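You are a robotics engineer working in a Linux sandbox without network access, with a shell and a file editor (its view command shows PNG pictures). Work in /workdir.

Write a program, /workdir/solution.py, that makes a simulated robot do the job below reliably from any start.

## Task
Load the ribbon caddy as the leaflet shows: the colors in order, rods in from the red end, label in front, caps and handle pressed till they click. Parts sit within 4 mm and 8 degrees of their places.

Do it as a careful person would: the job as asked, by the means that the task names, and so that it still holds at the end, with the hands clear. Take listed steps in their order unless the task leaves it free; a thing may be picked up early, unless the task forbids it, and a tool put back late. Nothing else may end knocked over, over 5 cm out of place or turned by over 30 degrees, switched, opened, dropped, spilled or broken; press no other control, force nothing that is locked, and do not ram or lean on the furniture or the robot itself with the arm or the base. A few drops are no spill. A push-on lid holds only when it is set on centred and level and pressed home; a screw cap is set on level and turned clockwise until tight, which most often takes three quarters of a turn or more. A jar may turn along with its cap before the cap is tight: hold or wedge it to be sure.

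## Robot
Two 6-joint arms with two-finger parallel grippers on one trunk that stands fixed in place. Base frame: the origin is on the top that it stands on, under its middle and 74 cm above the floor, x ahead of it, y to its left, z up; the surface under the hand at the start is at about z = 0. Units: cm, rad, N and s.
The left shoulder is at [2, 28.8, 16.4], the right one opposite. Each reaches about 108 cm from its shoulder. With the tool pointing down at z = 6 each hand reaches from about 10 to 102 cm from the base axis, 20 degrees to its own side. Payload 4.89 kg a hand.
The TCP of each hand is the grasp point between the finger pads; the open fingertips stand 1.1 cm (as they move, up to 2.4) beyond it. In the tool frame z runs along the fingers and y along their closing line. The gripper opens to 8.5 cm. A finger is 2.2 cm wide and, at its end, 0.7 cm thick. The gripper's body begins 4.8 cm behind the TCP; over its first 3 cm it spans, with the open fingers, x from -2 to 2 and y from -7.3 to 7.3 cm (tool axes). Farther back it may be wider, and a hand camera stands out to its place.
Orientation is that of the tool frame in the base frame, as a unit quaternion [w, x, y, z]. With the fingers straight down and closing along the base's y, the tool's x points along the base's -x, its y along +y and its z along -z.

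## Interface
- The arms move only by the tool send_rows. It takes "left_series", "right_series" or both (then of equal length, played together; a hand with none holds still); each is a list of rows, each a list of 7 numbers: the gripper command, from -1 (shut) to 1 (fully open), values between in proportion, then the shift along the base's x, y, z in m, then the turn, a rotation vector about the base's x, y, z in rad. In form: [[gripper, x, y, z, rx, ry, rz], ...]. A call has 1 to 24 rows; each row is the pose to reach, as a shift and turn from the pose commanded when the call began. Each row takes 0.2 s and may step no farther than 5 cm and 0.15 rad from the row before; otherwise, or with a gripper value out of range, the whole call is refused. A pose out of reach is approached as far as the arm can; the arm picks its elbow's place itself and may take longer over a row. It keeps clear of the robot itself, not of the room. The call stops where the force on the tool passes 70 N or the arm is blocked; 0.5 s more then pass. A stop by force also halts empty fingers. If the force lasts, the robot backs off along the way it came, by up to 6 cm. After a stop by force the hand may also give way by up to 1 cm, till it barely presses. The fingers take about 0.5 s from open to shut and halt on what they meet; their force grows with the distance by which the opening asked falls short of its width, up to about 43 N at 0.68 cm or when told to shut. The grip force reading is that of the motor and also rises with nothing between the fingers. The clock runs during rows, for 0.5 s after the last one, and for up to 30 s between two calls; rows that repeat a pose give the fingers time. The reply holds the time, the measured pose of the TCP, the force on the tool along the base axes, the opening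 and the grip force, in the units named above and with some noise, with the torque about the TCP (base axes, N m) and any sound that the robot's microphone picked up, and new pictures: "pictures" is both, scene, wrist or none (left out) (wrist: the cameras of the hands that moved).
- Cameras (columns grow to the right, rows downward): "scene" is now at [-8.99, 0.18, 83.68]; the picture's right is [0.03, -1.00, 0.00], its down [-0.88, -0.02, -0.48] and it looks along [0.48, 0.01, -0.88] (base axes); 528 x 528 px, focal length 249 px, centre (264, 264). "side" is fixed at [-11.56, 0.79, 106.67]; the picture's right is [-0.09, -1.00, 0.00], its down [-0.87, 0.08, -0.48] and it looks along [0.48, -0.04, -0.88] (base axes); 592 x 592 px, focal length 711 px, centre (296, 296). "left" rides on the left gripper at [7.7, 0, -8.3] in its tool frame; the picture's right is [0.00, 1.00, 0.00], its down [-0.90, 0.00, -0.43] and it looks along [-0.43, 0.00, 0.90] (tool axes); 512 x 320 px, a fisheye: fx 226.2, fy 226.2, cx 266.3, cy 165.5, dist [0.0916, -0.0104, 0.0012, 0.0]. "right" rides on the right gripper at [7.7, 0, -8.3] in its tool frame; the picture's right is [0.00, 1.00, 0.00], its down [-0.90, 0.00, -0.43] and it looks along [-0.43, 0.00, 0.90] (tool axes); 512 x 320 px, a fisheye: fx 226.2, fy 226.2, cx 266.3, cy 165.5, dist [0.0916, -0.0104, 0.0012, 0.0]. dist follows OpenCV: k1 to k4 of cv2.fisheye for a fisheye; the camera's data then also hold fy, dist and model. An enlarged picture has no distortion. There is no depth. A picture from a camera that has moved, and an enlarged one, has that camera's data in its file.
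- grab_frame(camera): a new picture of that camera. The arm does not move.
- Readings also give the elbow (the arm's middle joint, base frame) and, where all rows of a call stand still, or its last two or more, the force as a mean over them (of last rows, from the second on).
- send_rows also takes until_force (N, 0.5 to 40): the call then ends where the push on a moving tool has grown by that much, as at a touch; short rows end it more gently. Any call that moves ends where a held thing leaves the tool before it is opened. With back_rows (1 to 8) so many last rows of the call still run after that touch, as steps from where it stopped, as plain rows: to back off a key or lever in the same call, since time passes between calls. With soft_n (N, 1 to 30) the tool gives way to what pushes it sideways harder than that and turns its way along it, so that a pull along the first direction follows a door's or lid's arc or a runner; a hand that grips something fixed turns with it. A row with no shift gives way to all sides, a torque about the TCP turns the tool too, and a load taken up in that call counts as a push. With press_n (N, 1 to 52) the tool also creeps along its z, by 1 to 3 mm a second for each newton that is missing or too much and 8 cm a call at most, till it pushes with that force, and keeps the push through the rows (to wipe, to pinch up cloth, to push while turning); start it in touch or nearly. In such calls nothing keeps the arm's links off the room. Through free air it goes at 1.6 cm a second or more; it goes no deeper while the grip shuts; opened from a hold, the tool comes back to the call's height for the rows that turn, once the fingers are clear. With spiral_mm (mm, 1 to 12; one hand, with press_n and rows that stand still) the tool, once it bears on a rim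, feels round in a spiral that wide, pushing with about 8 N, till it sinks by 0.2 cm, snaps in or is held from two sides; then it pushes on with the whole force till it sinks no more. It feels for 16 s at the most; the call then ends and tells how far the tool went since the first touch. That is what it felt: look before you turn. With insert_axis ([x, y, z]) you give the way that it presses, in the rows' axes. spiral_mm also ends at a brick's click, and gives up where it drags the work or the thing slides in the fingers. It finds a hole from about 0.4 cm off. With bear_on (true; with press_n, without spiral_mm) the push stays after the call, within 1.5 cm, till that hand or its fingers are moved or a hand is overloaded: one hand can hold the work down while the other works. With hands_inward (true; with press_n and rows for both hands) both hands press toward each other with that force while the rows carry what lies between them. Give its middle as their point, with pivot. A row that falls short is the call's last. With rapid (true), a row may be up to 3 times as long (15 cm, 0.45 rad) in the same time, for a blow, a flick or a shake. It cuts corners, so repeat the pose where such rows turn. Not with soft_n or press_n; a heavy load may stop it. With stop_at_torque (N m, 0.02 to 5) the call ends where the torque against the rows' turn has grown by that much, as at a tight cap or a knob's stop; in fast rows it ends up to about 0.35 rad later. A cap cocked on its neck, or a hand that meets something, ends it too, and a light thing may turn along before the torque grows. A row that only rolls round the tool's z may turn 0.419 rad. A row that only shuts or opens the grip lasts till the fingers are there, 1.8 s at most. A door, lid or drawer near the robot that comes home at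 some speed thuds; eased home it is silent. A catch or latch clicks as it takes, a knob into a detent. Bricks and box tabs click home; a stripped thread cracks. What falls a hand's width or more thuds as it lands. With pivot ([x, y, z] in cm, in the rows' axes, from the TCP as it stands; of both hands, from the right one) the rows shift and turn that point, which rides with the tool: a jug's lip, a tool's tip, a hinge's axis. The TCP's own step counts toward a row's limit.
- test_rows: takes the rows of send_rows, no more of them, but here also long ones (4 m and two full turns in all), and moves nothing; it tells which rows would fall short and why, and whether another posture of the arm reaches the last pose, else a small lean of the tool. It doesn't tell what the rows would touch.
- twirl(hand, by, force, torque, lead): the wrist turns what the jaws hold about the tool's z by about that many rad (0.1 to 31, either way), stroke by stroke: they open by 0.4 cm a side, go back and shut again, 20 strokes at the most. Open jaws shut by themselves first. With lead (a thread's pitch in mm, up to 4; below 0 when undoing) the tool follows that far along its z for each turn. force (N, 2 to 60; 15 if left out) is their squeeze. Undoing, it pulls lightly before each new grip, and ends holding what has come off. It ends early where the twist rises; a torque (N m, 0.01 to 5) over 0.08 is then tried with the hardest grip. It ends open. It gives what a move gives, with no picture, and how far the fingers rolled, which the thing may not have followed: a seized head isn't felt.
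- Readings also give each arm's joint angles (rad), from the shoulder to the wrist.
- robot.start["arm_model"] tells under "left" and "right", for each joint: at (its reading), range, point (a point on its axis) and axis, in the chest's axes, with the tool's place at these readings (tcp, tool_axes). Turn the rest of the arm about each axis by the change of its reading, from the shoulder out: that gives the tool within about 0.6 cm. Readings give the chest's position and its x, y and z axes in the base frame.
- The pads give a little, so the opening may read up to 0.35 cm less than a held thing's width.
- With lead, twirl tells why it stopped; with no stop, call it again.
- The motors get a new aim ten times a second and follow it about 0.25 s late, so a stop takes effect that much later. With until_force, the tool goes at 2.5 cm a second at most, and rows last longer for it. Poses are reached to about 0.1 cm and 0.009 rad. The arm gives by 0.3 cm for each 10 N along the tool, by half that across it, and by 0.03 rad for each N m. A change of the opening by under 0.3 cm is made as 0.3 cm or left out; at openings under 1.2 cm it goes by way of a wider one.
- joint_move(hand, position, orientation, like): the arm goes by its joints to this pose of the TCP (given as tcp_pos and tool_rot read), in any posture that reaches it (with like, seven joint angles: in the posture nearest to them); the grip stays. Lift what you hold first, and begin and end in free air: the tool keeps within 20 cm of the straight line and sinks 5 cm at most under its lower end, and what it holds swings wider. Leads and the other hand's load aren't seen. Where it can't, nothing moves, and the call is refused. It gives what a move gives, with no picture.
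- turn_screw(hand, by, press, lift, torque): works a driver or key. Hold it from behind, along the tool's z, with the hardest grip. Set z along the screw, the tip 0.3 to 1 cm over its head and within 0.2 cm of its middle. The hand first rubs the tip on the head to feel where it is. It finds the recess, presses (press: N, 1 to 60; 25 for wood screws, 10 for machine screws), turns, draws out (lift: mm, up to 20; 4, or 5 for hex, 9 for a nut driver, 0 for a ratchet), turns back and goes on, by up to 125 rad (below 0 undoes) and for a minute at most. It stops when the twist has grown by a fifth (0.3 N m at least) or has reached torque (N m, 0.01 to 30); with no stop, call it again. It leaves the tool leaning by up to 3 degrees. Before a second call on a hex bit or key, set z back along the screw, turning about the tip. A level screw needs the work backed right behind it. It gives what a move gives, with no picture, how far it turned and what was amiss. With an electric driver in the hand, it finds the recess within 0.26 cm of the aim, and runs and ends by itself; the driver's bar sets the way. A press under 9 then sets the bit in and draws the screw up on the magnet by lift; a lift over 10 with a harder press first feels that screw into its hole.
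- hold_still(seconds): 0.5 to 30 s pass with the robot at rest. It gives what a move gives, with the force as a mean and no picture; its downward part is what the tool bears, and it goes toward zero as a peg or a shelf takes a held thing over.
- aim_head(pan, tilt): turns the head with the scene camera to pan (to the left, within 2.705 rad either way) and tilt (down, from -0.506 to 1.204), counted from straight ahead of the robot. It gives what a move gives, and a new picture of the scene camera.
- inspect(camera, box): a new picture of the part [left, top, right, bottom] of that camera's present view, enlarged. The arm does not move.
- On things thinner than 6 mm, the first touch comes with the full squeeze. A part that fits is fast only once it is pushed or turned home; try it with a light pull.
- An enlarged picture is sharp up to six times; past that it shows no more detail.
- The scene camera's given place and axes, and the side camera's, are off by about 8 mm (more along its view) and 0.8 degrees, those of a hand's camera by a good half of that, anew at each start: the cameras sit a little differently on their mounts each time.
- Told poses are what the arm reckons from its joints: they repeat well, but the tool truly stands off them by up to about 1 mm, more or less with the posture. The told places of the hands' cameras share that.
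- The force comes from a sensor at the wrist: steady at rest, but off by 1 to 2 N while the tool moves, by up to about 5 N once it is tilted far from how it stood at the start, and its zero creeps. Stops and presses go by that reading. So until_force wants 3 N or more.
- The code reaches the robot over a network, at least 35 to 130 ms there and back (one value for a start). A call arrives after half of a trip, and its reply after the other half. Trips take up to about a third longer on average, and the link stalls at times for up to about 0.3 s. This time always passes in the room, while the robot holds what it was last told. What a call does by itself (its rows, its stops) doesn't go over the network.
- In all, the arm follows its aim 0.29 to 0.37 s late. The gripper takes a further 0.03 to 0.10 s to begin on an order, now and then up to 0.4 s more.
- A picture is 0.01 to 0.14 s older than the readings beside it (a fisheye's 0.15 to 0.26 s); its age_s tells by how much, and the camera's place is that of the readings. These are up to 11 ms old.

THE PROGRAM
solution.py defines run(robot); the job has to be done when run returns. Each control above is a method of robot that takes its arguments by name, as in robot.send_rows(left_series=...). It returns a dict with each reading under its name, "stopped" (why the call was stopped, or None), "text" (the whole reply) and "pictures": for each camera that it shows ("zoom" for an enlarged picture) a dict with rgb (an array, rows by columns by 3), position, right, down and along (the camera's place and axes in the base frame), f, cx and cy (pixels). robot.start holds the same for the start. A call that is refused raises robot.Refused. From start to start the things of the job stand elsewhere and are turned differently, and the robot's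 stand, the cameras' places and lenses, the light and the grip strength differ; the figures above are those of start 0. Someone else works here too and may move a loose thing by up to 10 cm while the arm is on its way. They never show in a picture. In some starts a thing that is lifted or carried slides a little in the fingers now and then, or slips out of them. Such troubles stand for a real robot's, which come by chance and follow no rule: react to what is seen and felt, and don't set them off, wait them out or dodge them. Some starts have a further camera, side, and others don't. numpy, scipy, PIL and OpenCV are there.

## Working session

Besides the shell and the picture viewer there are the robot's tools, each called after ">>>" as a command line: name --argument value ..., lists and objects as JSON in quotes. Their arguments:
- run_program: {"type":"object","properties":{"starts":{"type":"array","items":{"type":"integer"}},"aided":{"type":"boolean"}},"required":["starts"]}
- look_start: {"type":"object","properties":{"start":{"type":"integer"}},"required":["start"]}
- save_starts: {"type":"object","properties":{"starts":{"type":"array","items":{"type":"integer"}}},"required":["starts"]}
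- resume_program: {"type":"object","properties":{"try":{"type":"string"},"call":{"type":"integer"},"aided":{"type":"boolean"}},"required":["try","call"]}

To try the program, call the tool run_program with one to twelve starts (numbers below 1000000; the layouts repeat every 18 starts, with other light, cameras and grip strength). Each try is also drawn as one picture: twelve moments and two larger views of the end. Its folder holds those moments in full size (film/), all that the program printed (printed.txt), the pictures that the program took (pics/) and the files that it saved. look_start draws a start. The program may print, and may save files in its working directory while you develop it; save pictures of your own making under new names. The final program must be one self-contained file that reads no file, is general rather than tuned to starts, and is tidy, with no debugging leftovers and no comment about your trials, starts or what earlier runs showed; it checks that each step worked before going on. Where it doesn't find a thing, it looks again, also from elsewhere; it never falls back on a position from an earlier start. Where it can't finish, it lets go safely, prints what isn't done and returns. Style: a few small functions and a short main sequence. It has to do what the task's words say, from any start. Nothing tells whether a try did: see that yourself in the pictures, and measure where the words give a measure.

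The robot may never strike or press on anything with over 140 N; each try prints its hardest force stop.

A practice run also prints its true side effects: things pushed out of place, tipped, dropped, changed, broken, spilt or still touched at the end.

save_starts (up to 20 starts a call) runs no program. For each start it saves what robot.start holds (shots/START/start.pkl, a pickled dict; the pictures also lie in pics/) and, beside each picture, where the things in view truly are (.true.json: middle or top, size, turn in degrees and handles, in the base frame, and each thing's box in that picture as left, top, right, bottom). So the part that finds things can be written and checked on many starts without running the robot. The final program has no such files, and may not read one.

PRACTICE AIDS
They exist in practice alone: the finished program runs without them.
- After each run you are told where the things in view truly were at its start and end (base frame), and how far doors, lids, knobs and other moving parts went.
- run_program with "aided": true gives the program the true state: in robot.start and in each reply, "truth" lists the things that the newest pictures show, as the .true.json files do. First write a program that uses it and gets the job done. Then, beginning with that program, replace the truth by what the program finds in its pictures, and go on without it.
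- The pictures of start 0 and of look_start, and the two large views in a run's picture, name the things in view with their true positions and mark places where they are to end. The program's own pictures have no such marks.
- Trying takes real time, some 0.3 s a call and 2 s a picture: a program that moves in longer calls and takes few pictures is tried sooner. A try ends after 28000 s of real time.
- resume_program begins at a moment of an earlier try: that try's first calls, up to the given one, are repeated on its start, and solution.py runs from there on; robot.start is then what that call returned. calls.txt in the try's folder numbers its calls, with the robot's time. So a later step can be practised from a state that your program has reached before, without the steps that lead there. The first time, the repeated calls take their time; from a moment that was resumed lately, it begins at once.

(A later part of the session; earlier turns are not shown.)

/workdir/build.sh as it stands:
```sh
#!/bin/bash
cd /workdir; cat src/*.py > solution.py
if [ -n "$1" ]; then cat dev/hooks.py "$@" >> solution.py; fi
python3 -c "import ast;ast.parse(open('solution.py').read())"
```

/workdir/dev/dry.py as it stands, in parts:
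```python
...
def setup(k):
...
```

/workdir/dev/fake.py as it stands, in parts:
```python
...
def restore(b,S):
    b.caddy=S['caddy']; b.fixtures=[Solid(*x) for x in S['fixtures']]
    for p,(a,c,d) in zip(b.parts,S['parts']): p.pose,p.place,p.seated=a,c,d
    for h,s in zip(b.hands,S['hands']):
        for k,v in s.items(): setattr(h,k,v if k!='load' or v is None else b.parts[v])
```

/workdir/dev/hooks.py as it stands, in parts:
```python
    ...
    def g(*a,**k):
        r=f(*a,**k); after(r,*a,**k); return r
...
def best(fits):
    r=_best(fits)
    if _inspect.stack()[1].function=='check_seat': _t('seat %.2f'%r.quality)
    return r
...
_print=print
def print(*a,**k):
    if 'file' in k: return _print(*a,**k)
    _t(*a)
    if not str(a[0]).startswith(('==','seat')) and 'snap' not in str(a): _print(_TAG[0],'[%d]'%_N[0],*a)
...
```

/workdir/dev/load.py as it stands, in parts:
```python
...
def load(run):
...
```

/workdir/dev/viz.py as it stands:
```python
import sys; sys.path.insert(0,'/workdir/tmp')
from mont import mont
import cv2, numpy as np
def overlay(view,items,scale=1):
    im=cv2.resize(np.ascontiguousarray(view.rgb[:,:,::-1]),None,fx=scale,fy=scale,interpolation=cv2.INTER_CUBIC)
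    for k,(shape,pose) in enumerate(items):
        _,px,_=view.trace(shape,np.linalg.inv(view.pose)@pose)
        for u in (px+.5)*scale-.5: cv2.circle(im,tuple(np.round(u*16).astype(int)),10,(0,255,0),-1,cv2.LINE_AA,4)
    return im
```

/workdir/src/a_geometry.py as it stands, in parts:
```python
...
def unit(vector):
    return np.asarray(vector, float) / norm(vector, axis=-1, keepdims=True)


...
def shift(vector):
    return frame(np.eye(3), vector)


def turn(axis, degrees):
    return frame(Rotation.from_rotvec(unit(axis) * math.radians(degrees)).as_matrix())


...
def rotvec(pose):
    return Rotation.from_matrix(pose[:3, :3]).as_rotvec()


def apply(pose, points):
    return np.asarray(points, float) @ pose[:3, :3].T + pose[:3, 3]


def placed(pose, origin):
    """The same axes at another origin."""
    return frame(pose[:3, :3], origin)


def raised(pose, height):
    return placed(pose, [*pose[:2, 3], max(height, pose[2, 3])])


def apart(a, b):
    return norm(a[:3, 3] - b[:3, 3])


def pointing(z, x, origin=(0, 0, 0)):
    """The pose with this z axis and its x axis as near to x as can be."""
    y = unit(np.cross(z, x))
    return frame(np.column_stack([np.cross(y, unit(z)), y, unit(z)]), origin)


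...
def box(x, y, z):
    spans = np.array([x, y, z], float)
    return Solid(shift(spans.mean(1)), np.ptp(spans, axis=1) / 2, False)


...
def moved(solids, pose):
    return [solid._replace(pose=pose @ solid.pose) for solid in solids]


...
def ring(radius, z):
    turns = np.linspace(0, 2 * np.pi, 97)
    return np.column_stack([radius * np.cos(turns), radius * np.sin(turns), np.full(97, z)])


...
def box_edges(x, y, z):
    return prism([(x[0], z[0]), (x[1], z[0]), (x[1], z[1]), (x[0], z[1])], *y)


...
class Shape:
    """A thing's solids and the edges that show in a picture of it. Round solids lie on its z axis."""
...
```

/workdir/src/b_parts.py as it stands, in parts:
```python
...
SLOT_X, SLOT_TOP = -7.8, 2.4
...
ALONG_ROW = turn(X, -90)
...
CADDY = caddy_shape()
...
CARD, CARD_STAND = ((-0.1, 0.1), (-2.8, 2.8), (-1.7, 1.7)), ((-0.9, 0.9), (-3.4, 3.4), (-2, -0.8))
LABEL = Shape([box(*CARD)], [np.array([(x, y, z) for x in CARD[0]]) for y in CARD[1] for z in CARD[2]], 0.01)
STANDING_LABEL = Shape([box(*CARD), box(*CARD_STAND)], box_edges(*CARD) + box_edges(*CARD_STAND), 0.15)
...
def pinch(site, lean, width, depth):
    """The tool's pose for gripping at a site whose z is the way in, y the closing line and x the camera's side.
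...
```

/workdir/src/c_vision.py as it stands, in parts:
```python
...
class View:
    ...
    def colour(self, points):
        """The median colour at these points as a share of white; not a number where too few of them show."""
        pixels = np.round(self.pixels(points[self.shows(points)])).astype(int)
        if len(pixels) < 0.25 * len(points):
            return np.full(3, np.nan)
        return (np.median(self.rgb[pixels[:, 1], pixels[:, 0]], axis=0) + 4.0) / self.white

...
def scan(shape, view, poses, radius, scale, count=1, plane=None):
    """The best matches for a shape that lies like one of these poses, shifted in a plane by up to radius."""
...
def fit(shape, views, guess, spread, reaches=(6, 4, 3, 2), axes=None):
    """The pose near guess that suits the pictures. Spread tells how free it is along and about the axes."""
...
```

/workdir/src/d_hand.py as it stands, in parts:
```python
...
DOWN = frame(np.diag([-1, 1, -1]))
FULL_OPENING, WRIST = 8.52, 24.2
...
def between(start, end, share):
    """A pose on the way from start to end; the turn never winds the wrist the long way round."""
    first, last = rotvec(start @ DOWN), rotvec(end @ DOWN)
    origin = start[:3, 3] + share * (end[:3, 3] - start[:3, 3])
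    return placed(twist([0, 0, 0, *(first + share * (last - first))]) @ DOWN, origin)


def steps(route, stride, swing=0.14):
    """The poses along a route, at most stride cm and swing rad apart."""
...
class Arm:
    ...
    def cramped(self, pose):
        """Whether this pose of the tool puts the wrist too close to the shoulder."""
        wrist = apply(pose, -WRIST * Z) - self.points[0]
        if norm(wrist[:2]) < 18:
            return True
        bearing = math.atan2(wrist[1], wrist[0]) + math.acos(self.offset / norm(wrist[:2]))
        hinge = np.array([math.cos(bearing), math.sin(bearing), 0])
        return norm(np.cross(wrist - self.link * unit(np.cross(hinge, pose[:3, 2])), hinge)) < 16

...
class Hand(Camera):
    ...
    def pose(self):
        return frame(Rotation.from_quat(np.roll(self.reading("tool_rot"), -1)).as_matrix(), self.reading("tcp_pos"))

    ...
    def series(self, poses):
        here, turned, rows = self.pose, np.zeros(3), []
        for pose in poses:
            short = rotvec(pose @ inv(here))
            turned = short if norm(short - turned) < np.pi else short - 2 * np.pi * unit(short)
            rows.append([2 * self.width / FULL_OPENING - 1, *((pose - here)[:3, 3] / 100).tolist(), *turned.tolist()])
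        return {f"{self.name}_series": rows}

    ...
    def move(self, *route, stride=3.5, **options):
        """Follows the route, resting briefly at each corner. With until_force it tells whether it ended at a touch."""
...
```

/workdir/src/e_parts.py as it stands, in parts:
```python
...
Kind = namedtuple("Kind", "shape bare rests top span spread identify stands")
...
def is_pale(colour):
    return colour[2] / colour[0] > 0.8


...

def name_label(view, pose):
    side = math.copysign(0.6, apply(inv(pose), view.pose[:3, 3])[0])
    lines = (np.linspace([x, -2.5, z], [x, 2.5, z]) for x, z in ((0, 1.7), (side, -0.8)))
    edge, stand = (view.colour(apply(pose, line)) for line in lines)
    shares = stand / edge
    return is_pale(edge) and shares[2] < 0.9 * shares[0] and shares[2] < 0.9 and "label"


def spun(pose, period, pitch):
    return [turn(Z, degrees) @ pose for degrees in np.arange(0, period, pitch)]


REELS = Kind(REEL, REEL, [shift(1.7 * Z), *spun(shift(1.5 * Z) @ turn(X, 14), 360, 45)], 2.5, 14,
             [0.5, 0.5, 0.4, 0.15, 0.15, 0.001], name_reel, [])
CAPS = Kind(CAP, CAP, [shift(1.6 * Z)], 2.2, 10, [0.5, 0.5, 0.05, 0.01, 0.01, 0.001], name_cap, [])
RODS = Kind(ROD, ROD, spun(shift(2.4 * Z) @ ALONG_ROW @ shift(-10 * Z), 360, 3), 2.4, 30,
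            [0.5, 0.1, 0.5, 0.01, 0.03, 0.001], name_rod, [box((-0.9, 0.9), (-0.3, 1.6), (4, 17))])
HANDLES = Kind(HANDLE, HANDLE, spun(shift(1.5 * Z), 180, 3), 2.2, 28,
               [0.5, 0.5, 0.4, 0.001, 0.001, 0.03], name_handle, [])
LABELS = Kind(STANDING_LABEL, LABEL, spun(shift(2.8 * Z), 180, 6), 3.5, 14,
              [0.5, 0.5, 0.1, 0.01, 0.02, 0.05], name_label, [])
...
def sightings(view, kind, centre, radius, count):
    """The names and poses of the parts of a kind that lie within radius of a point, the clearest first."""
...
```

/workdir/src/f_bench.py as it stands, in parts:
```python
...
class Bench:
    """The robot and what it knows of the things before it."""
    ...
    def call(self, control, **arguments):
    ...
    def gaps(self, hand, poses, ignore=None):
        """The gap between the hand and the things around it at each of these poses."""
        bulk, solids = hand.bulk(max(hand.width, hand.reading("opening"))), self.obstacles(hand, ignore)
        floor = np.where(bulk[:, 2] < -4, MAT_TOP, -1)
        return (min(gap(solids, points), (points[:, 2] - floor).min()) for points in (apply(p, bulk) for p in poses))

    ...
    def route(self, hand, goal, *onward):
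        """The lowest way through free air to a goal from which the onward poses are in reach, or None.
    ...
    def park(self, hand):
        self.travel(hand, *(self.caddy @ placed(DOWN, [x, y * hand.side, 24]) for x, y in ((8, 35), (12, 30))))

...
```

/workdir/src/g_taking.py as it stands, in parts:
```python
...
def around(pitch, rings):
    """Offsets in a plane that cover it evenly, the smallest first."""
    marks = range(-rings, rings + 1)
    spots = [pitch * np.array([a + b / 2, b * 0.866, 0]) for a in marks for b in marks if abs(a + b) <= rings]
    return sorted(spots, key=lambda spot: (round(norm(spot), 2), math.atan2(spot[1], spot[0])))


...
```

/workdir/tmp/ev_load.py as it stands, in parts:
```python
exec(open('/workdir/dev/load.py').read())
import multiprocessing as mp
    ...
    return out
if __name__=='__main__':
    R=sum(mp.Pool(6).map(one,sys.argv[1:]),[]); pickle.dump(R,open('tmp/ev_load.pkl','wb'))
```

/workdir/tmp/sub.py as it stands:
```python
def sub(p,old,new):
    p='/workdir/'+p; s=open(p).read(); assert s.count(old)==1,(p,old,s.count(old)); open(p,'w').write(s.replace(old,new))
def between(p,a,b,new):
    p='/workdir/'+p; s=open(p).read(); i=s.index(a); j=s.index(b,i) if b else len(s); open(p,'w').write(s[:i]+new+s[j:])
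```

```bash
cd /workdir && cat > tmp/t1.py <<'E'
__name__='x'
exec(open('/workdir/dev/dry.py').read())
L=load('034_start36'); b,T=setup(0); restore(b,L['states']['rod1'])
for h in b.hands: b.park(h)
rod=[r for r in b.rods if not r.seated][0]; print(rod.pose, b.caddy[:3,3])
h=b.right
for lean in (15,22,28):
  for roll in (0,-10,10,-20,20,30,-30):
    site = pointing(-Z, -rod.pose[:3, 2], apply(rod.pose, -Z)) @ turn(X, roll); g=pinch(site,lean,2,.95); h.width=2.9
    before=g@shift(-7*Z)
    print(lean,roll,'gap %.2f'%min(b.gaps(h,steps([before,g],2),rod)),[h.arm.cramped(p) for p in (before,g,raised(g,12),placed(g,h.hub))],b.route(h,before,g,raised(g,12),placed(g,h.hub)) is not None)
E
python3 tmp/t1.py
```

```text
[[  1.      0.     -0.002  15.009]
 [  0.002  -0.009   1.    -13.426]
 [ -0.     -1.     -0.009   2.256]
 [  0.      0.      0.      1.   ]] [29.546 -2.676  0.079]
15 0 gap 2.37 [np.False_, np.True_, np.False_, np.False_] False
15 -10 gap 2.01 [np.False_, np.True_, np.False_, np.False_] False
15 10 gap 2.01 [np.True_, np.True_, np.False_, np.False_] False
15 -20 gap 1.37 [np.False_, np.False_, np.False_, np.False_] True
15 20 gap 1.69 [np.True_, np.True_, np.True_, np.False_] False
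15 30 gap 1.41 [np.True_, np.True_, np.True_, np.False_] False
15 -30 gap 1.34 [np.False_, np.False_, np.False_, np.False_] True
22 0 gap 2.37 [np.True_, np.True_, np.False_, np.False_] False
22 -10 gap 2.01 [np.False_, np.True_, np.False_, np.False_] False
22 10 gap 2.01 [True, np.True_, np.True_, np.False_] False
22 -20 gap 1.68 [np.False_, np.True_, np.False_, np.False_] False
22 20 gap 1.68 [True, np.True_, np.True_, np.False_] False
22 30 gap 1.41 [True, np.True_, np.True_, np.False_] False
22 -30 gap 1.41 [np.False_, np.False_, np.False_, np.False_] True
28 0 gap 2.36 [True, np.True_, np.True_, np.False_] False
28 -10 gap 2.00 [np.False_, np.True_, np.False_, np.False_] False
28 10 gap 2.00 [True, True, True, np.False_] False
28 -20 gap 1.68 [np.False_, np.True_, np.False_, np.False_] False
28 20 gap 1.68 [True, True, True, np.False_] False
28 30 gap 1.41 [True, True, True, np.False_] False
28 -30 gap 1.41 [np.False_, np.False_, np.False_, np.False_] True
```

```bash
cd /workdir && cat > dev/lab1.py <<'E'

def run(robot):
    b=Bench(robot); h=b.right; A=h.arm
    rod=shift([15,-13.4,2.35])@ALONG_ROW
    h.move(placed(DOWN,[30,-20,20]))
    def room(pose):
        wrist = apply(pose, -WRIST * Z) - A.points[0]
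        bearing = math.atan2(wrist[1], wrist[0]) + math.acos(min(1,A.offset / norm(wrist[:2])))
        hinge = np.array([math.cos(bearing), math.sin(bearing), 0])
        return norm(wrist[:2]),norm(np.cross(wrist - A.link * unit(np.cross(hinge, pose[:3, 2])), hinge))
    for lean in (22,25,28):
        for roll in (0,-5,-10,-15,-20,-25):
            site = pointing(-Z, -rod[:3, 2], apply(rod, -1.1*Z)) @ turn(X, roll); g=pinch(site,lean,2,1.3-abs(roll)/45)
            r=b.call('test_rows',**h.series([raised(g,20),g@shift(-7*Z),g]))
            _print(lean,roll,'%.1f %.1f'%room(g),r['text'][:130])
E
./build.sh dev/lab1.py
```

```text
(no output)
```

>>> run_program --starts '[0]' --aided true

```text
start 0: the program ran to its end; ended at 4 s after 19 calls; force stops 0; side effects: none; picture: runs/035_start0/film.png
truly, at the start (base frame, cm): purple satin reel middle [28.0, -19.7, 1.7], turned -90.0 degrees; blue satin reel middle [29.0, 15.3, 1.7], turned 73.0 degrees; green satin reel middle [30.9, -34.4, 1.7], turned 121.0 degrees; yellow satin reel middle [37.0, 13.8, 1.7], turned -90.0 degrees; black satin reel middle [39.3, -22.6, 1.7], turned 45.0 degrees; white satin reel middle [14.7, 28.5, 1.7], turned 116.0 degrees; pink satin reel middle [40.7, -31.3, 1.7], turned -138.0 degrees; red satin reel middle [36.6, 30.7, 1.4], turned -134.0 degrees; orange satin reel middle [25.4, -26.2, 1.7], turned -87.0 degrees; brown satin reel middle [43.3, 22.6, 1.4], turned -171.0 degrees; red headed rod middle [18.6, -2.9, 2.4], turned -180.0 degrees; red headed rod middle [15.0, -2.9, 2.4], turned -180.0 degrees; caddy label middle [18.0, -20.2, 2.8], turned -90.0 degrees; white rod cap middle [18.0, 12.3, 1.6], turned -90.0 degrees; white rod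 cap middle [17.0, 17.0, 1.6], turned 149.0 degrees; caddy handle middle [39.7, -2.7, 1.5], turned -90.0 degrees
truly, at the end (base frame, cm): purple satin reel middle [28.0, -19.7, 1.7], turned -90.0 degrees; blue satin reel middle [29.0, 15.3, 1.7], turned 73.0 degrees; green satin reel middle [30.9, -34.4, 1.7], turned 121.0 degrees; yellow satin reel middle [37.0, 13.8, 1.7], turned -90.0 degrees; black satin reel middle [39.3, -22.6, 1.7], turned 45.0 degrees; white satin reel middle [14.7, 28.5, 1.7], turned 116.0 degrees; pink satin reel middle [40.7, -31.3, 1.7], turned -138.0 degrees; red satin reel middle [36.6, 30.7, 1.4], turned -134.0 degrees; orange satin reel middle [25.4, -26.2, 1.7], turned -87.0 degrees; brown satin reel middle [43.3, 22.6, 1.4], turned -171.0 degrees; red headed rod middle [18.6, -2.9, 2.4], turned -180.0 degrees; red headed rod middle [15.0, -2.9, 2.4], turned -180.0 degrees; caddy label middle [18.0, -20.2, 2.8], turned -90.0 degrees; white rod cap middle [18.0, 12.3, 1.6], turned -90.0 degrees; white rod cap middle [17.0, 17.0, 1.6], turned 149.0 degrees; caddy handle middle [39.7, -2.7, 1.5], turned -90.0 degrees
22 0 20.3 9.8 right hand would fall short: row 3 (row 3: the arm would meet the robot's body; short by 7.1 cm and 0.0 rad; another posture of th
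22 -5 21.3 11.3 right hand would fall short: row 3 (row 3: the arm would meet the robot's body; short by 5.5 cm and 0.0 rad; another posture of th
22 -10 22.4 12.8 right hand would fall short: row 3 (row 3: the arm would meet the robot's body; short by 3.5 cm and 0.0 rad; no clear posture reac
22 -15 23.7 14.4 right hand would fall short: row 3 (row 3: the arm would meet the robot's body; short by 1.2 cm and 0.0 rad; no clear posture reac
22 -20 25.0 16.0 every row is in reach
22 -25 26.4 17.6 every row is in reach
25 0 19.2 8.7 right hand would fall short: row 2, 3 (row 2: the arm would meet the robot's body; short by 2.6 cm and 0.0 rad; another posture of
25 -5 20.2 10.3 right hand would fall short: row 2, 3 (row 2: the arm would meet the robot's body; short by 1.9 cm and 0.0 rad; another posture of
25 -10 21.4 11.8 right hand would fall short: row 2, 3 (row 2: the arm would meet the robot's body; short by 0.7 cm and 0.0 rad; no clear posture r
25 -15 22.7 13.4 right hand would fall short: row 3 (row 3: the arm would meet the robot's body; short by 2.8 cm and 0.0 rad; no clear posture reac
25 -20 24.0 14.9 every row is in reach
25 -25 25.4 16.5 every row is in reach
28 0 18.1 7.9 right hand would fall short: row 2, 3 (row 2: the arm would meet the robot's body; short by 5.3 cm and 0.0 rad; another posture of
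28 -5 19.2 9.3 right hand would fall short: row 2, 3 (row 2: the arm would meet the robot's body; short by 4.1 cm and 0.0 rad; another posture of
28 -10 20.4 10.8 right hand would fall short: row 2, 3 (row 2: the arm would meet the robot's body; short by 2.9 cm and 0.0 rad; another posture of
28 -15 21.7 12.4 right hand would fall short: row 2, 3 (row 2: the arm would meet the robot's body; short by 1.9 cm and 0.0 rad; no clear posture r
28 -20 23.1 13.9 right hand would fall short: row 3 (row 3: the arm would meet the robot's body; short by 1.8 cm and 0.0 rad; no clear posture reac
28 -25 24.5 15.5 every row is in reach
```

```bash
cd /workdir && python3 - <<'E'
exec(open('tmp/sub.py').read())
sub('src/d_hand.py','hinge)) < 16','hinge)) < 15.4')
sub('src/e_parts.py','[shift(1.7 * Z), *spun(shift(1.5 * Z) @ turn(X, 14), 360, 45)], 2.5, 14,','[shift(1.7 * Z), shift(0.9 * Z), *spun(shift(1.5 * Z) @ turn(X, 14), 360, 45)], 2.5, 14,')
sub('src/e_parts.py','[shift(1.6 * Z)], 2.2, 10, [0.5, 0.5, 0.05, 0.01, 0.01, 0.001], name_cap, [])','[shift(1.6 * Z), shift(0.8 * Z)], 2.2, 10,\n            [0.5, 0.5, 0.05, 0.01, 0.01, 0.001], name_cap, [])')
between('src/e_parts.py','def name_label','def spun','''def name_label(view, pose):
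    edge = view.colour(apply(pose, np.linspace([0, -2.5, 1.7], [0, 2.5, 1.7])))
    ends = [view.colour(apply(pose, np.linspace([-0.5, y, -0.8], [0.5, y, -0.8]))) / edge for y in (-3.15, 3.15)]
    return is_pale(edge) and any(shares[2] < 0.9 * min(shares[0], 1) for shares in ends) and "label"


''')
E
cat > tmp/ev_all.py <<'E'
# sightings of one kind on all logged survey / examine views against the truth
exec(open('/workdir/dev/load.py').read())
import multiprocessing as mp
KIND={'reel':REELS,'cap':CAPS,'label':LABELS,'rod':RODS,'handle':HANDLES}; key=sys.argv[1]; tag=sys.argv[2]; kind=KIND[key]
def mine(t): 
    n=t['name']; return {'reel':'reel' in n,'cap':n.endswith('cap'),'label':'label' in n,'rod':'headed' in n,'handle':'handle' in n}[key]
def one(run):
    L=load(run); out=[]; errs=[]
    for i,d in enumerate(L['views']):
        if d['tag']!=tag: continue
        if tag=='examine' and key not in d['step']: continue
        if tag=='regard' and (abs(d['point'][2]-2)>.3): continue
        T=[t for t in d['truth'] if mine(t)]; r,n=(12,6) if tag=='regard' else (1.7,1)
        S=sightings(d['view'],kind,d['point'],r,n); got=set()
        for name,P in S:
            m=apply(P,kind.shape.middle*(key=='rod')); j=min(range(len(T)),key=lambda j:norm(m-T[j]['centre'])) if T else None
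            e=m-T[j]['centre'] if T else 99*X
            if norm(e[:2])>1.5 or name.split()[0] not in T[j]['name']: out.append('%s v%d FALSE %s %s'%(run,i,name,m.round(1)))
            else:
                got.add(j); errs.append(e)
                if norm(e)>(.4 if tag=='examine' else 1): out.append('%s v%d off %s %s at %s'%(run,i,name,e.round(2),T[j]['centre']))
        for j,t in enumerate(T):
            if j not in got and t['centre'][2]<2.85 and np.abs(np.subtract(t['centre'],d['point'])[:2]).max()<r-(3 if tag=='regard' else .2): out.append('%s v%d miss %s %s %s'%(run,i,t['name'],t['centre'],(t['centre']-d['point']).round(1)[:2]))
    return out,errs
if __name__=='__main__':
    R=mp.Pool(2).map(one,sys.argv[3:]); E=np.array(sum((r[1] for r in R),[]))
    for l in sum((r[0] for r in R),[])[:30]: print(l)
    print(len(E),E.mean(0),E.std(0),np.abs(E).max(0))
E
time python3 tmp/ev_all.py reel examine $(ls runs | grep -E '^034'); time python3 tmp/ev_all.py label regard 034_start14 034_start36 034_start8 034_start9 034_start21 032_start11
```

```text
034_start10 v67 miss white satin reel [31.0, 36.3, 1.3] [-0. -0.]
134 [0.022 0.013 0.059] [0.043 0.045 0.073] [0.131 0.122 0.189]
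034_start8 v20 FALSE label [18.9  4.5  2.8]
034_start8 v107 miss caddy label [23.0, -15.2, 2.8] [-0.6  0.2]
10 [0.028 0.065 0.173] [0.059 0.045 0.045] [0.105 0.123 0.211]
real	0m19.549s
user	0m32.965s
sys	0m3.104s

real	1m12.235s
user	2m19.830s
sys	0m1.888s
```

```bash
cd /workdir && cat > tmp/t1.py <<'E'
exec(open('/workdir/dev/load.py').read())
L=load('034_start8'); ims=[]
for i,p in ((20,[18.9,4.5,2.8]),(107,[23,-15.2,2.8])):
    d=L['views'][i]; v=d['view']; print(d['step'],d['point'])
    origin=shift([*d['point'][:2],0]); scale = np.clip(1.5 * norm(v.pose[:3, 3] - d['point']) / v.focal, 0.04, 0.1)
    for r in scan(LABELS.shape,v,[origin@x for x in LABELS.rests],12,scale,6,origin@shift(3.5*Z)):
        f=best(fit(LABELS.shape,[v],r.pose@shift(n*X),LABELS.spread) for n in (0,-.5,.5)); P=f.pose
        edge = v.colour(apply(P, np.linspace([0, -2.5, 1.7], [0, 2.5, 1.7])))
        print('  %.2f %.2f'%(r.quality,f.quality),P[:3,3].round(1),np.degrees(rotvec(P)).round(),edge,[v.colour(apply(P, np.linspace([-0.5, y, -0.8], [0.5, y, -0.8]))).round(2) for y in (-3.15, 3.15)],name_label(v,P))
    ims.append(cv2.resize(d['rgb'][:,:,::-1],(700,700)))
cv2.imwrite('tmp/a.png',np.hstack(ims))
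E
python3 tmp/t1.py
```

```text
stock [22.499  2.356  2.069]
  0.67 0.55 [26.2  2.4  2.7] [-0. -7.  0.] [0.52  0.44  0.232] [array([0.44, 0.38, 0.3 ]), array([0.49, 0.42, 0.36])] False
  0.55 0.41 [19.2 -0.   2.9] [-0.  1. -0.] [0.364 0.377 0.399] [array([0.57, 0.53, 0.49]), array([0.4 , 0.44, 0.46])] False
  0.54 0.38 [25.1  2.5  2.9] [-0.  5. -0.] [0.572 0.497 0.341] [array([0.61, 0.6 , 0.58]), array([0.65, 0.64, 0.63])] False
  0.54 0.61 [32.5 12.8  2.8] [ 0.  0. 90.] [nan nan nan] [array([nan, nan, nan]), array([nan, nan, nan])] False
  0.54 0.42 [32.2 -7.4  2.8] [-0.  0. 89.] [nan nan nan] [array([nan, nan, nan]), array([nan, nan, nan])] False
  0.52 0.53 [18.9  4.5  2.8] [-0. -7. -0.] [0.416 0.44  0.478] [array([0.4 , 0.45, 0.5 ]), array([0.43, 0.44, 0.43])] label
label [ 23.57  -15.399   2.06 ]
  0.70 0.59 [ 22.7 -15.2   2.7] [-0.  3. -0.] [0.59  0.604 0.63 ] [array([0.78, 0.72, 0.62]), array([0.86, 0.79, 0.7 ])] False
  0.41 0.60 [32.3 -5.7  2.8] [ 0. -0. 90.] [nan nan nan] [array([nan, nan, nan]), array([nan, nan, nan])] False
  0.39 0.49 [28.2 -4.7  2.8] [ 0.  2. -1.] [0.399 0.371 0.355] [array([0.44, 0.44, 0.43]), array([0.5 , 0.47, 0.41])] False
  0.36 0.25 [25.9 -4.   2.8] [ -1.  -0. 179.] [0.514 0.516 0.529] [array([0.43, 0.39, 0.3 ]), array([0.6 , 0.59, 0.6 ])] label
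  0.35 0.38 [ 18.2 -24.6   2.8] [ 0. -4. -0.] [0.491 0.469 0.424] [array([0.67, 0.64, 0.57]), array([0.64, 0.62, 0.55])] False
  0.35 0.29 [ 21.2 -15.3   2.8] [-0. -0. -0.] [0.329 0.346 0.37 ] [array([0.61, 0.6 , 0.6 ]), array([0.61, 0.62, 0.62])] False
```

View /workdir/tmp/a.png

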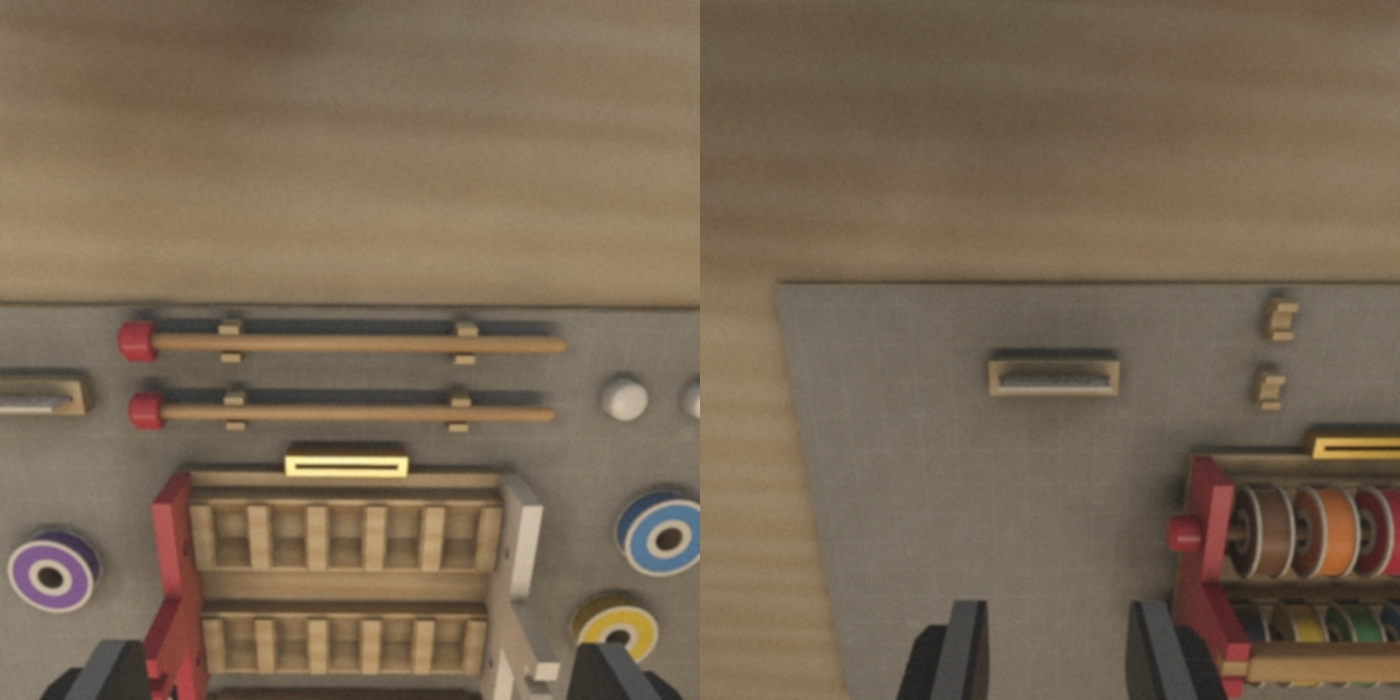

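```bash
cd /workdir && python3 - <<'E'
exec(open('tmp/sub.py').read())
between('src/e_parts.py','def name_label','def spun','''def name_label(view, pose):
    card = view.colour(apply(pose, np.linspace([0, -2.5, 1.7], [0, 2.5, 1.7])))
    stand = view.colour(apply(pose, np.vstack([np.linspace([-0.5, y, -0.8], [0.5, y, -0.8]) for y in (-3.15, 3.15)])))
    return is_pale(card) and stand[2] < 0.88 * min(1, card[2] / card[0]) * stand[0] and "label"


''')
E
time python3 tmp/ev_all.py label regard $(ls runs | grep -E '^03[24]' | grep -v "034_start14\|034_start21\|034_start33") 2>&1 | tail -30; python3 tmp/ev_all.py label examine $(ls runs | grep -E '^03[24]')
```

```text
032_start1 v16 FALSE label [45.1 -3.8  2.8]
032_start1 v19 FALSE label [19.3 -4.9  2.8]
032_start1 v21 FALSE label [45.2 -3.   2.8]
032_start11 v7 FALSE label [44.8  8.3  2.7]
032_start11 v21 FALSE label [44.9  7.6  2.8]
032_start11 v28 FALSE label [44.9  8.3  2.8]
032_start2 v7 FALSE label [44.9  8.6  2.7]
032_start2 v49 FALSE label [45.   8.5  2.8]
032_start2 v58 FALSE label [44.8  7.5  2.8]
032_start2 v66 FALSE label [20.  -4.8  2.8]
032_start2 v67 FALSE label [44.9  8.8  2.8]
032_start2 v76 FALSE label [44.8  7.5  2.9]
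032_start2 v84 FALSE label [20.  -4.5  2.8]
032_start2 v85 FALSE label [44.9  8.7  2.8]
032_start2 v94 FALSE label [44.8  7.5  2.8]
032_start2 v94 FALSE label [45.1 -3.   2.8]
032_start2 v102 FALSE label [20.  -4.8  2.9]
032_start2 v103 FALSE label [45.1  8.6  2.9]
032_start2 v112 FALSE label [44.8  7.5  2.8]
032_start2 v120 FALSE label [20.  -4.6  2.9]
032_start3 v7 FALSE label [44.9  8.6  2.9]
032_start5 v7 FALSE label [44.9  8.5  2.8]
032_start5 v16 FALSE label [ 47.4 -16.6   2.8]
032_start5 v20 FALSE label [19.  -6.1  2.7]
032_start6 v17 FALSE label [ 38.6 -19.8   2.8]
032_start7 v7 FALSE label [45.2  8.4  2.8]
032_start7 v21 FALSE label [44.9  7.5  2.8]
034_start12 v7 FALSE label [44.9  8.7  2.8]
034_start12 v7 FALSE label [47.3 28.   2.8]
24 [-0.055  0.011  0.131] [0.065 0.038 0.072] [0.273 0.115 0.211]
7 [0.028 0.054 0.21 ] [0.05  0.06  0.029] [0.12  0.161 0.247]
real	2m18.717s
user	4m27.179s
sys	0m4.237s
```

```bash
cd /workdir && cat > tmp/ev_lab.py <<'E'
exec(open('/workdir/dev/load.py').read())
import multiprocessing as mp
def one(run):
    L=load(run); out=[]
    for i,d in enumerate(L['views']):
        if d['tag']=='regard' and abs(d['point'][2]-2)<.3 and (d['step'] in('stock','label')) and d['call']<660: r,n=12,6
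        elif d['tag']=='examine' and d['step']=='label': r,n=1.7,1
        else: continue
        v=d['view']; T=[t['centre'] for t in d['truth'] if 'label' in t['name']]
        origin=shift([*d['point'][:2],0]); scale = np.clip(1.5 * norm(v.pose[:3, 3] - d['point']) / v.focal, 0.04, 0.1)
        for ro in scan(LABELS.shape,v,[origin@x for x in LABELS.rests],r,scale,n,origin@shift(3.5*Z)):
            if ro.quality<=.35: continue
            f=best(fit(LABELS.shape,[v],ro.pose@shift(n*X),LABELS.spread) for n in (0,-.5,.5))
            if f.quality>.45: out.append((run,i,f.pose,ro.quality,f.quality,bool(T) and norm((f.pose[:3,3]-T[0])[:2])<1))
    return out
if __name__=='__main__': pickle.dump(sum(mp.Pool(2).map(one,sys.argv[1:]),[]),open('tmp/ev_lab.pkl','wb'))
E
python3 tmp/ev_lab.py $(ls runs | grep -E '^03[24]'); cat > tmp/t1.py <<'E'
exec(open('/workdir/dev/load.py').read())
np.set_printoptions(precision=2)
R=pickle.load(open('tmp/ev_lab.pkl','rb')); C={}; F=[]
for run,i,P,rq,q,ok in R:
    if run not in C: C={run:load(run)}
    v=C[run]['views'][i]['view']; col=lambda pts:v.colour(apply(P,pts))
    card=np.array([col(np.linspace([x,-2.5,1.7],[x,2.5,1.7])) for x in np.arange(-.3,.31,.1)])
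    ends=np.array([col(np.linspace([-.5,y,-.8],[.5,y,-.8])) for y in (-3.15,3.15)])
    out=np.array([col(np.linspace([-.7,y,-2],[.7,y,-2])) for y in (-4.6,4.6)])
    F.append((ok,rq,q,card,ends,out,run,i))
pickle.dump(F,open('tmp/f.pkl','wb'))
T=[f for f in F if f[0]]; N=[f for f in F if not f[0]]; print(len(T),len(N))
def feats(f):
    ok,rq,q,card,ends,out,*_=f; c=card[np.nan_to_num(card[:,2]).argmax()]
    return [rq,q,c[2],c[2]/c[0],(ends[:,2]/ends[:,0]).max(),ends[:,0].min(),c[2]/ends[:,2].max(),(out[:,2]/out[:,0]).min()]
A=np.array([feats(f) for f in T]); print('rq q cardB cardB/R endsB/R endsR card/ends outB/R'); print(np.nanmin(A,0),np.nanmax(A,0),np.isnan(A).sum(0))
B=np.array([feats(f) for f in N])
for f,b in zip(N,B):
    if b[3]>.8 and b[4]<.92: print(f[-2:],b)
E
python3 tmp/t1.py
```

```text
31 436
rq q cardB cardB/R endsB/R endsR card/ends outB/R
[0.62 0.59 0.87 0.96 0.76 0.78 1.28 0.92] [0.79 0.86 1.16 1.02 0.84 1.07 1.48 1.01] [0 0 0 0 1 1 1 0]
('032_start0', 16) [0.44 0.46 0.92 1.   0.83 0.74 1.47 0.81]
('032_start1', 10) [0.5  0.45 0.58 0.93 0.89 0.44 1.42 0.91]
('032_start1', 21) [0.49 0.5  0.54 0.96 0.73 0.69 0.94 0.69]
('032_start1', 21) [0.46 0.49 0.53 0.95 0.7  0.68 0.98 0.68]
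('032_start11', 21) [0.46 0.46 0.47 0.94 0.68 0.65 0.95 0.67]
('032_start2', 10) [0.49 0.53 0.67 0.92 0.85 0.57 1.28 0.9 ]
('032_start5', 16) [0.44 0.5  0.94 1.1  0.85 0.73 1.38 0.82]
('032_start6', 8) [0.47 0.58 0.86 1.03 0.84 0.77 1.28 0.82]
('032_start6', 17) [0.48 0.48 0.77 0.98 0.92 0.69 1.16 0.87]
('032_start6', 17) [0.46 0.49 0.76 0.98 0.87 0.57 1.33 0.43]
('032_start6', 17) [0.46 0.47 0.75 0.98 0.91 0.69 1.19 0.85]
('032_start6', 19) [0.4  0.55 0.69 0.81 0.82 0.5  1.51  nan]
('032_start6', 20) [0.46 0.58 0.74 0.83 0.79 0.69 1.37  nan]
('032_start7', 19) [0.43 0.53 0.68 0.81 0.92 0.45 1.21  nan]
('032_start7', 21) [0.48 0.56 0.49 0.92 0.67 0.68 0.97 0.66]
('034_start10', 20) [0.5  0.46 0.72 0.83 0.75 0.7  1.28  nan]
('034_start12', 7) [0.47 0.45 0.78 1.01 0.8  0.7  1.39 0.79]
('034_start12', 8) [0.45 0.56 0.88 1.02 0.81 0.77 1.39 0.8 ]
('034_start12', 8) [0.44 0.48 0.85 1.01 0.8  0.78 1.33 0.79]
('034_start14', 16) [0.46 0.5  0.91 1.05 0.84 0.81 1.27 0.82]
('034_start14', 16) [0.45 0.49 0.89 1.05 0.84 0.8  1.28 0.8 ]
('034_start14', 105) [0.46 0.57 0.91 1.05 0.84 0.82 1.25 0.81]
('034_start14', 105) [0.44 0.58 0.88 1.04 0.84 0.81 1.21 0.81]
('034_start14', 110) [0.44 0.5  0.88 1.06 0.83 0.78 1.34 0.81]
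('034_start14', 110) [0.44 0.55 0.85 1.03 0.82 0.75 1.28 0.79]
('034_start14', 110) [0.43 0.48 0.83 1.03 0.83 0.74 1.26 0.8 ]
('034_start14', 115) [0.49 0.46 1.06 1.07 0.91 0.61 1.69 0.89]
('034_start14', 116) [0.46 0.48 0.69 0.94 0.91 0.58 0.99 0.87]
('034_start14', 125) [0.42 0.49 0.98 1.05 0.84 0.89 1.25 0.82]
('034_start14', 130) [0.43 0.53 0.88 1.05 0.83 0.77 1.35 0.81]
('034_start14', 130) [0.43 0.49 0.85 1.04 0.83 0.75 1.31 0.79]
('034_start16', 7) [0.46 0.48 0.53 0.81 0.91 0.59 0.99 0.67]
('034_start16', 16) [0.44 0.58 0.9  1.04 0.84 0.82 1.21 0.82]
('034_start16', 21) [0.5  0.48 0.55 0.83 0.68 0.68 1.07 0.68]
('034_start17', 7) [0.48 0.52 0.57 0.81 0.91 0.58 1.01 0.65]
('034_start17', 7) [0.45 0.48 0.59 0.83 0.91 0.63 1.02 0.66]
('034_start17', 10) [0.43 0.46 0.66 0.92 0.9  0.51 1.41 0.92]
('034_start17', 21) [0.48 0.52 0.46 0.93 0.66 0.63 0.99 0.66]
('034_start19', 16) [0.49 0.45 0.52 0.81 0.92 0.57 0.98 0.66]
('034_start21', 10) [0.55 0.45 0.6  0.93 0.92 0.46 1.36 0.92]
('034_start21', 10) [0.53 0.46 0.6  0.93 0.9  0.48 1.38 0.92]
('034_start21', 10) [0.5  0.47 0.6  0.92 0.89 0.46 1.44 0.94]
('034_start36', 20) [0.45 0.66 0.72 0.83 0.83 0.59 1.36  nan]
('034_start8', 20) [0.67 0.55 1.36 0.91 0.74 0.44 3.76 0.97]
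('034_start8', 21) [0.48 0.46 0.53 0.93 0.67 0.73 0.98 0.69]
('034_start8', 104) [0.41 0.51 0.82 1.07 0.85 0.73 1.23 0.8 ]
```

```bash
cd /workdir && cat > tmp/t1.py <<'E'
import pickle,numpy as np,warnings; warnings.simplefilter('ignore')
np.set_printoptions(precision=2,suppress=True)
F=pickle.load(open('tmp/f.pkl','rb'))
def feats(f):
    ok,rq,q,card,ends,out,*_=f; c=card[3]; s=ends/out
    return [rq,q,c[2]/c[0],np.nanmax(s[:,2]/s[:,0]),np.nanmin(s[:,0]),np.nanmin(out[:,2]/out[:,0])]
A=np.array([feats(f) for f in F if f[0]]); print(np.nanmin(A,0),np.nanmax(A,0),np.isnan(A).sum(0))
for f in F:
    b=feats(f)
    if not f[0] and b[2]>.8 and b[3]<.93 and b[4]>1.05: print(f[-2:],np.array(b),np.isnan(f[4]/f[5]).any())
E
python3 tmp/t1.py
```

```text
[0.62 0.59 0.96 0.79 1.22 0.92] [0.79 0.86 1.07 0.84 1.39 1.01] [0 0 0 1 1 0]
```

```bash
cd /workdir && python3 - <<'E'
exec(open('tmp/sub.py').read())
between('src/e_parts.py','def name_label','def spun','''def shows_card(view, pose):
    return is_pale(view.colour(apply(pose, np.linspace([0, -2.5, 1.7], [0, 2.5, 1.7]))))


def name_label(view, pose):
    mat = view.colour(apply(pose, ring(4.6, -2)))
    ends = [view.colour(apply(pose, np.linspace([-0.5, y, -0.8], [0.5, y, -0.8]))) / mat for y in (-3.15, 3.15)]
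    woody = [end[0] > 1.1 and end[2] < 0.91 * end[0] for end in ends if np.isfinite(end[0])]
    return shows_card(view, pose) and is_pale(mat) and any(woody) and all(woody) and "label"


''')
E
cat > tmp/t1.py <<'E'
exec(open('/workdir/dev/load.py').read())
R=pickle.load(open('tmp/ev_lab.pkl','rb')); C={}; n=0
for run,i,P,rq,q,ok in R:
    if run not in C: C={run:load(run)}
    v=C[run]['views'][i]['view']; r=bool(name_label(v,P)); n+=r
    if r!=ok: print(run,i,ok,r,P[:3,3],round(rq,2),round(q,2),C[run]['views'][i]['tag'])
print(n)
for run in sorted(os.listdir('runs')):
    if run[:3] not in('032','034'): continue
    for d in load(run)['views']:
        if d['step']=='label' and d['tag'] in('check_seat','regard') and (d['tag']=='check_seat' or d['point'][2]>3.5):
            seat=d['caddy']@shift([SLOT_X,0,2.9]); v=d['view']; v.blockers=v.blockers
            print(run,d['tag'],''.join('x' if shows_card(v,shift(x*X)@seat) else '.' for x in np.arange(-.6,.61,.1)))
E
python3 tmp/t1.py
```

```text
032_start0 16 False True [ 42.318 -20.639   2.853] 0.44 0.46 regard
032_start1 7 False True [44.872  8.473  2.742] 0.47 0.66 regard
032_start11 7 False True [44.842  8.327  2.734] 0.51 0.54 regard
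032_start2 7 False True [44.935  8.574  2.745] 0.5 0.58 regard
032_start3 7 False True [44.923  8.563  2.853] 0.46 0.52 regard
032_start5 16 False True [ 47.386 -16.628   2.791] 0.44 0.5 regard
032_start6 20 False True [27.913 12.243  2.802] 0.46 0.58 regard
032_start7 21 False True [44.927  7.536  2.81 ] 0.48 0.56 regard
034_start10 20 False True [27.877  2.237  2.796] 0.5 0.46 regard
034_start12 7 False True [44.935  8.658  2.758] 0.49 0.53 regard
034_start12 7 False True [47.333 27.988  2.839] 0.47 0.45 regard
034_start12 8 False True [47.297 25.852  2.774] 0.45 0.56 regard
034_start12 8 False True [47.301 30.173  2.751] 0.44 0.48 regard
034_start14 16 False True [ 47.421 -15.218   2.843] 0.46 0.5 regard
034_start14 16 False True [ 47.553 -13.442   2.792] 0.45 0.49 regard
034_start14 105 False True [ 47.454 -16.232   2.852] 0.46 0.57 regard
034_start14 105 False True [ 47.441 -14.38    2.844] 0.44 0.58 regard
034_start14 110 False True [47.457 -8.751  2.864] 0.44 0.5 regard
034_start14 110 False True [47.438 -5.484  2.841] 0.44 0.55 regard
034_start14 125 False True [ 47.454 -16.194   2.84 ] 0.42 0.49 regard
034_start14 130 False True [47.414 -9.382  2.884] 0.43 0.53 regard
034_start14 130 False True [47.411 -6.479  2.859] 0.43 0.49 regard
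034_start16 16 False True [ 47.382 -14.067   2.834] 0.44 0.58 regard
034_start16 21 False True [45.213  7.543  2.807] 0.5 0.48 regard
034_start36 7 False True [39.894  3.445  2.809] 0.49 0.51 regard
034_start8 16 False True [44.84  -4.056  2.792] 0.5 0.45 regard
034_start8 21 False True [44.858  7.305  2.866] 0.48 0.46 regard
034_start8 104 False True [ 47.371 -15.422   2.852] 0.41 0.51 regard
034_start9 108 True False [26.812  1.947  2.762] 0.68 0.61 regard
58
032_start7 regard xx......x....
032_start7 regard xxxx.........
032_start7 check_seat xx.....xx....
034_start10 regard x............
034_start10 check_seat xx....xx.....
034_start14 regard xxx..........
034_start14 regard xx...........
034_start14 regard xx...........
034_start14 regard xx...........
034_start14 regard xx...........
034_start14 regard xx...........
034_start14 regard xx...........
034_start14 regard xx...........
034_start16 regard x............
034_start16 check_seat x....xxx.....
034_start19 regard xxx.....x....
034_start19 check_seat ...xxx....xxx
034_start20 regard xxx..........
034_start20 check_seat xx.....xx....
034_start8 regard xx...........
034_start8 check_seat ..xx.......xx
034_start9 regard x............
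034_start9 check_seat xx....xx.....
034_start9 check_seat x.....xx.....
034_start9 check_seat xx....xx.....
034_start9 regard xx....xx.....
034_start9 regard xx...xxx.....
034_start9 regard xx...xxx.....
034_start9 regard x....xxx.....
034_start9 regard xx...xxx.....
034_start9 regard xx...xxx.....
034_start9 regard x....xxx.....
```

```bash
cd /workdir && python3 - <<'E'
exec(open('tmp/sub.py').read())
between('src/e_parts.py','def shows_card','def spun','''def name_label(view, pose):
    def across(y, z):
        return view.colour(apply(pose, np.linspace([-0.5, y, z], [0.5, y, z])))

    ends = [across(3.15 * side, -0.8) / across(4.6 * side, -2) for side in (-1, 1)]
    woody = [end[0] > 1.1 and end[2] < 0.91 * end[0] for end in ends if np.isfinite(end[0])]
    return is_pale(view.colour(apply(pose, CARD_TOP))) and any(woody) and all(woody) and "label"


def shows_card(view, pose):
    top = view.colour(apply(pose, CARD_TOP))
    return is_pale(top) and top[2] > 0.7


''')
between('src/b_parts.py','LABEL = Shape([box(*CARD)], [','STANDING_LABEL','''CARD_TOP = np.linspace([0, -2.5, 1.7], [0, 2.5, 1.7])
LABEL = Shape([box(*CARD)], box_edges(*CARD), 0.1)
LABEL_CORNERS = Shape(LABEL.solids, [np.array([(x, y, z) for x in CARD[0]]) for y in CARD[1] for z in CARD[2]], 0.01)
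''')
sub('src/e_parts.py','Kind(STANDING_LABEL, LABEL,','Kind(STANDING_LABEL, LABEL_CORNERS,')
E
cat > tmp/t1.py <<'E'
exec(open('/workdir/dev/load.py').read())
R=pickle.load(open('tmp/ev_lab.pkl','rb')); C={}; n=0
for run,i,P,rq,q,ok in R:
    if run not in C: C={run:load(run)}
    v=C[run]['views'][i]['view']; r=bool(name_label(v,P)); n+=r
    if r!=ok: print(run,i,ok,r,P[:3,3],round(rq,2),round(q,2),C[run]['views'][i]['tag'])
print(n)
for run in sorted(os.listdir('runs')):
    if run[:3] not in('032','034') or run=='034_start14': continue
    for d in load(run)['views'][:109 if run=='034_start9' else 999]:
        if d['step']=='label' and d['tag'] in('check_seat','regard') and (d['tag']=='check_seat' or d['point'][2]>3.5):
            seat=d['caddy']@shift([SLOT_X,0,2.9]); v=d['view']
            if d['tag']=='regard': v.blockers=v.blockers+moved(CADDY.solids,d['caddy'])
            F=[fit(LABEL,[v],shift(n)@seat,[0.15,0.15,0.15,0.04,0.04,0.001],(4,3,2)) for n in around(.2,2)]
            print(run,d['tag'],' '.join('%.2f/%.1f'%(f.quality,apart(f.pose,seat)) for f in F if shows_card(v,f.pose))[:100])
E
python3 tmp/t1.py
```

```text
034_start9 108 True False [26.812  1.947  2.762] 0.68 0.61 regard
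30
032_start7 regard 
032_start7 regard 
032_start7 check_seat 0.73/0.3 0.75/0.2 0.76/0.1 0.68/0.4 0.74/0.1
034_start10 regard 
034_start10 check_seat 0.85/0.1 0.81/0.2 0.83/0.1 0.77/0.3 0.80/0.2
034_start16 regard 
034_start16 check_seat 0.65/0.1 0.61/0.3 0.62/0.4 0.65/0.2 0.73/0.2 0.62/0.4 0.66/0.2
034_start19 regard 
034_start19 check_seat 0.70/0.5 0.52/0.2 0.50/0.1 0.29/0.4 0.67/0.5 0.27/0.4 0.68/0.6 0.48/0.4
034_start20 regard 
034_start20 check_seat 0.72/0.4 0.76/0.3 0.76/0.2 0.67/0.5 0.73/0.3
034_start8 regard 
034_start8 check_seat 0.37/0.3 0.37/0.3 0.36/0.4 0.35/0.4 0.36/0.4 0.27/0.4
034_start9 regard 
034_start9 check_seat 0.29/0.1 0.33/0.3 0.35/0.3 0.28/0.2 0.35/0.5 0.31/0.5 0.36/0.4 0.35/0.3
034_start9 check_seat 0.31/0.1 0.31/0.3 0.34/0.2 0.32/0.4 0.30/0.4 0.32/0.4
034_start9 check_seat 0.37/0.1 0.39/0.1 0.40/0.3 0.41/0.4 0.33/0.2
034_start9 regard 0.65/0.1 0.60/0.1 0.69/0.2 0.66/0.1 0.54/0.1 0.67/0.4 0.65/0.2
034_start9 regard 0.83/0.1 0.81/0.1 0.81/0.1 0.75/0.3 0.75/0.5
```

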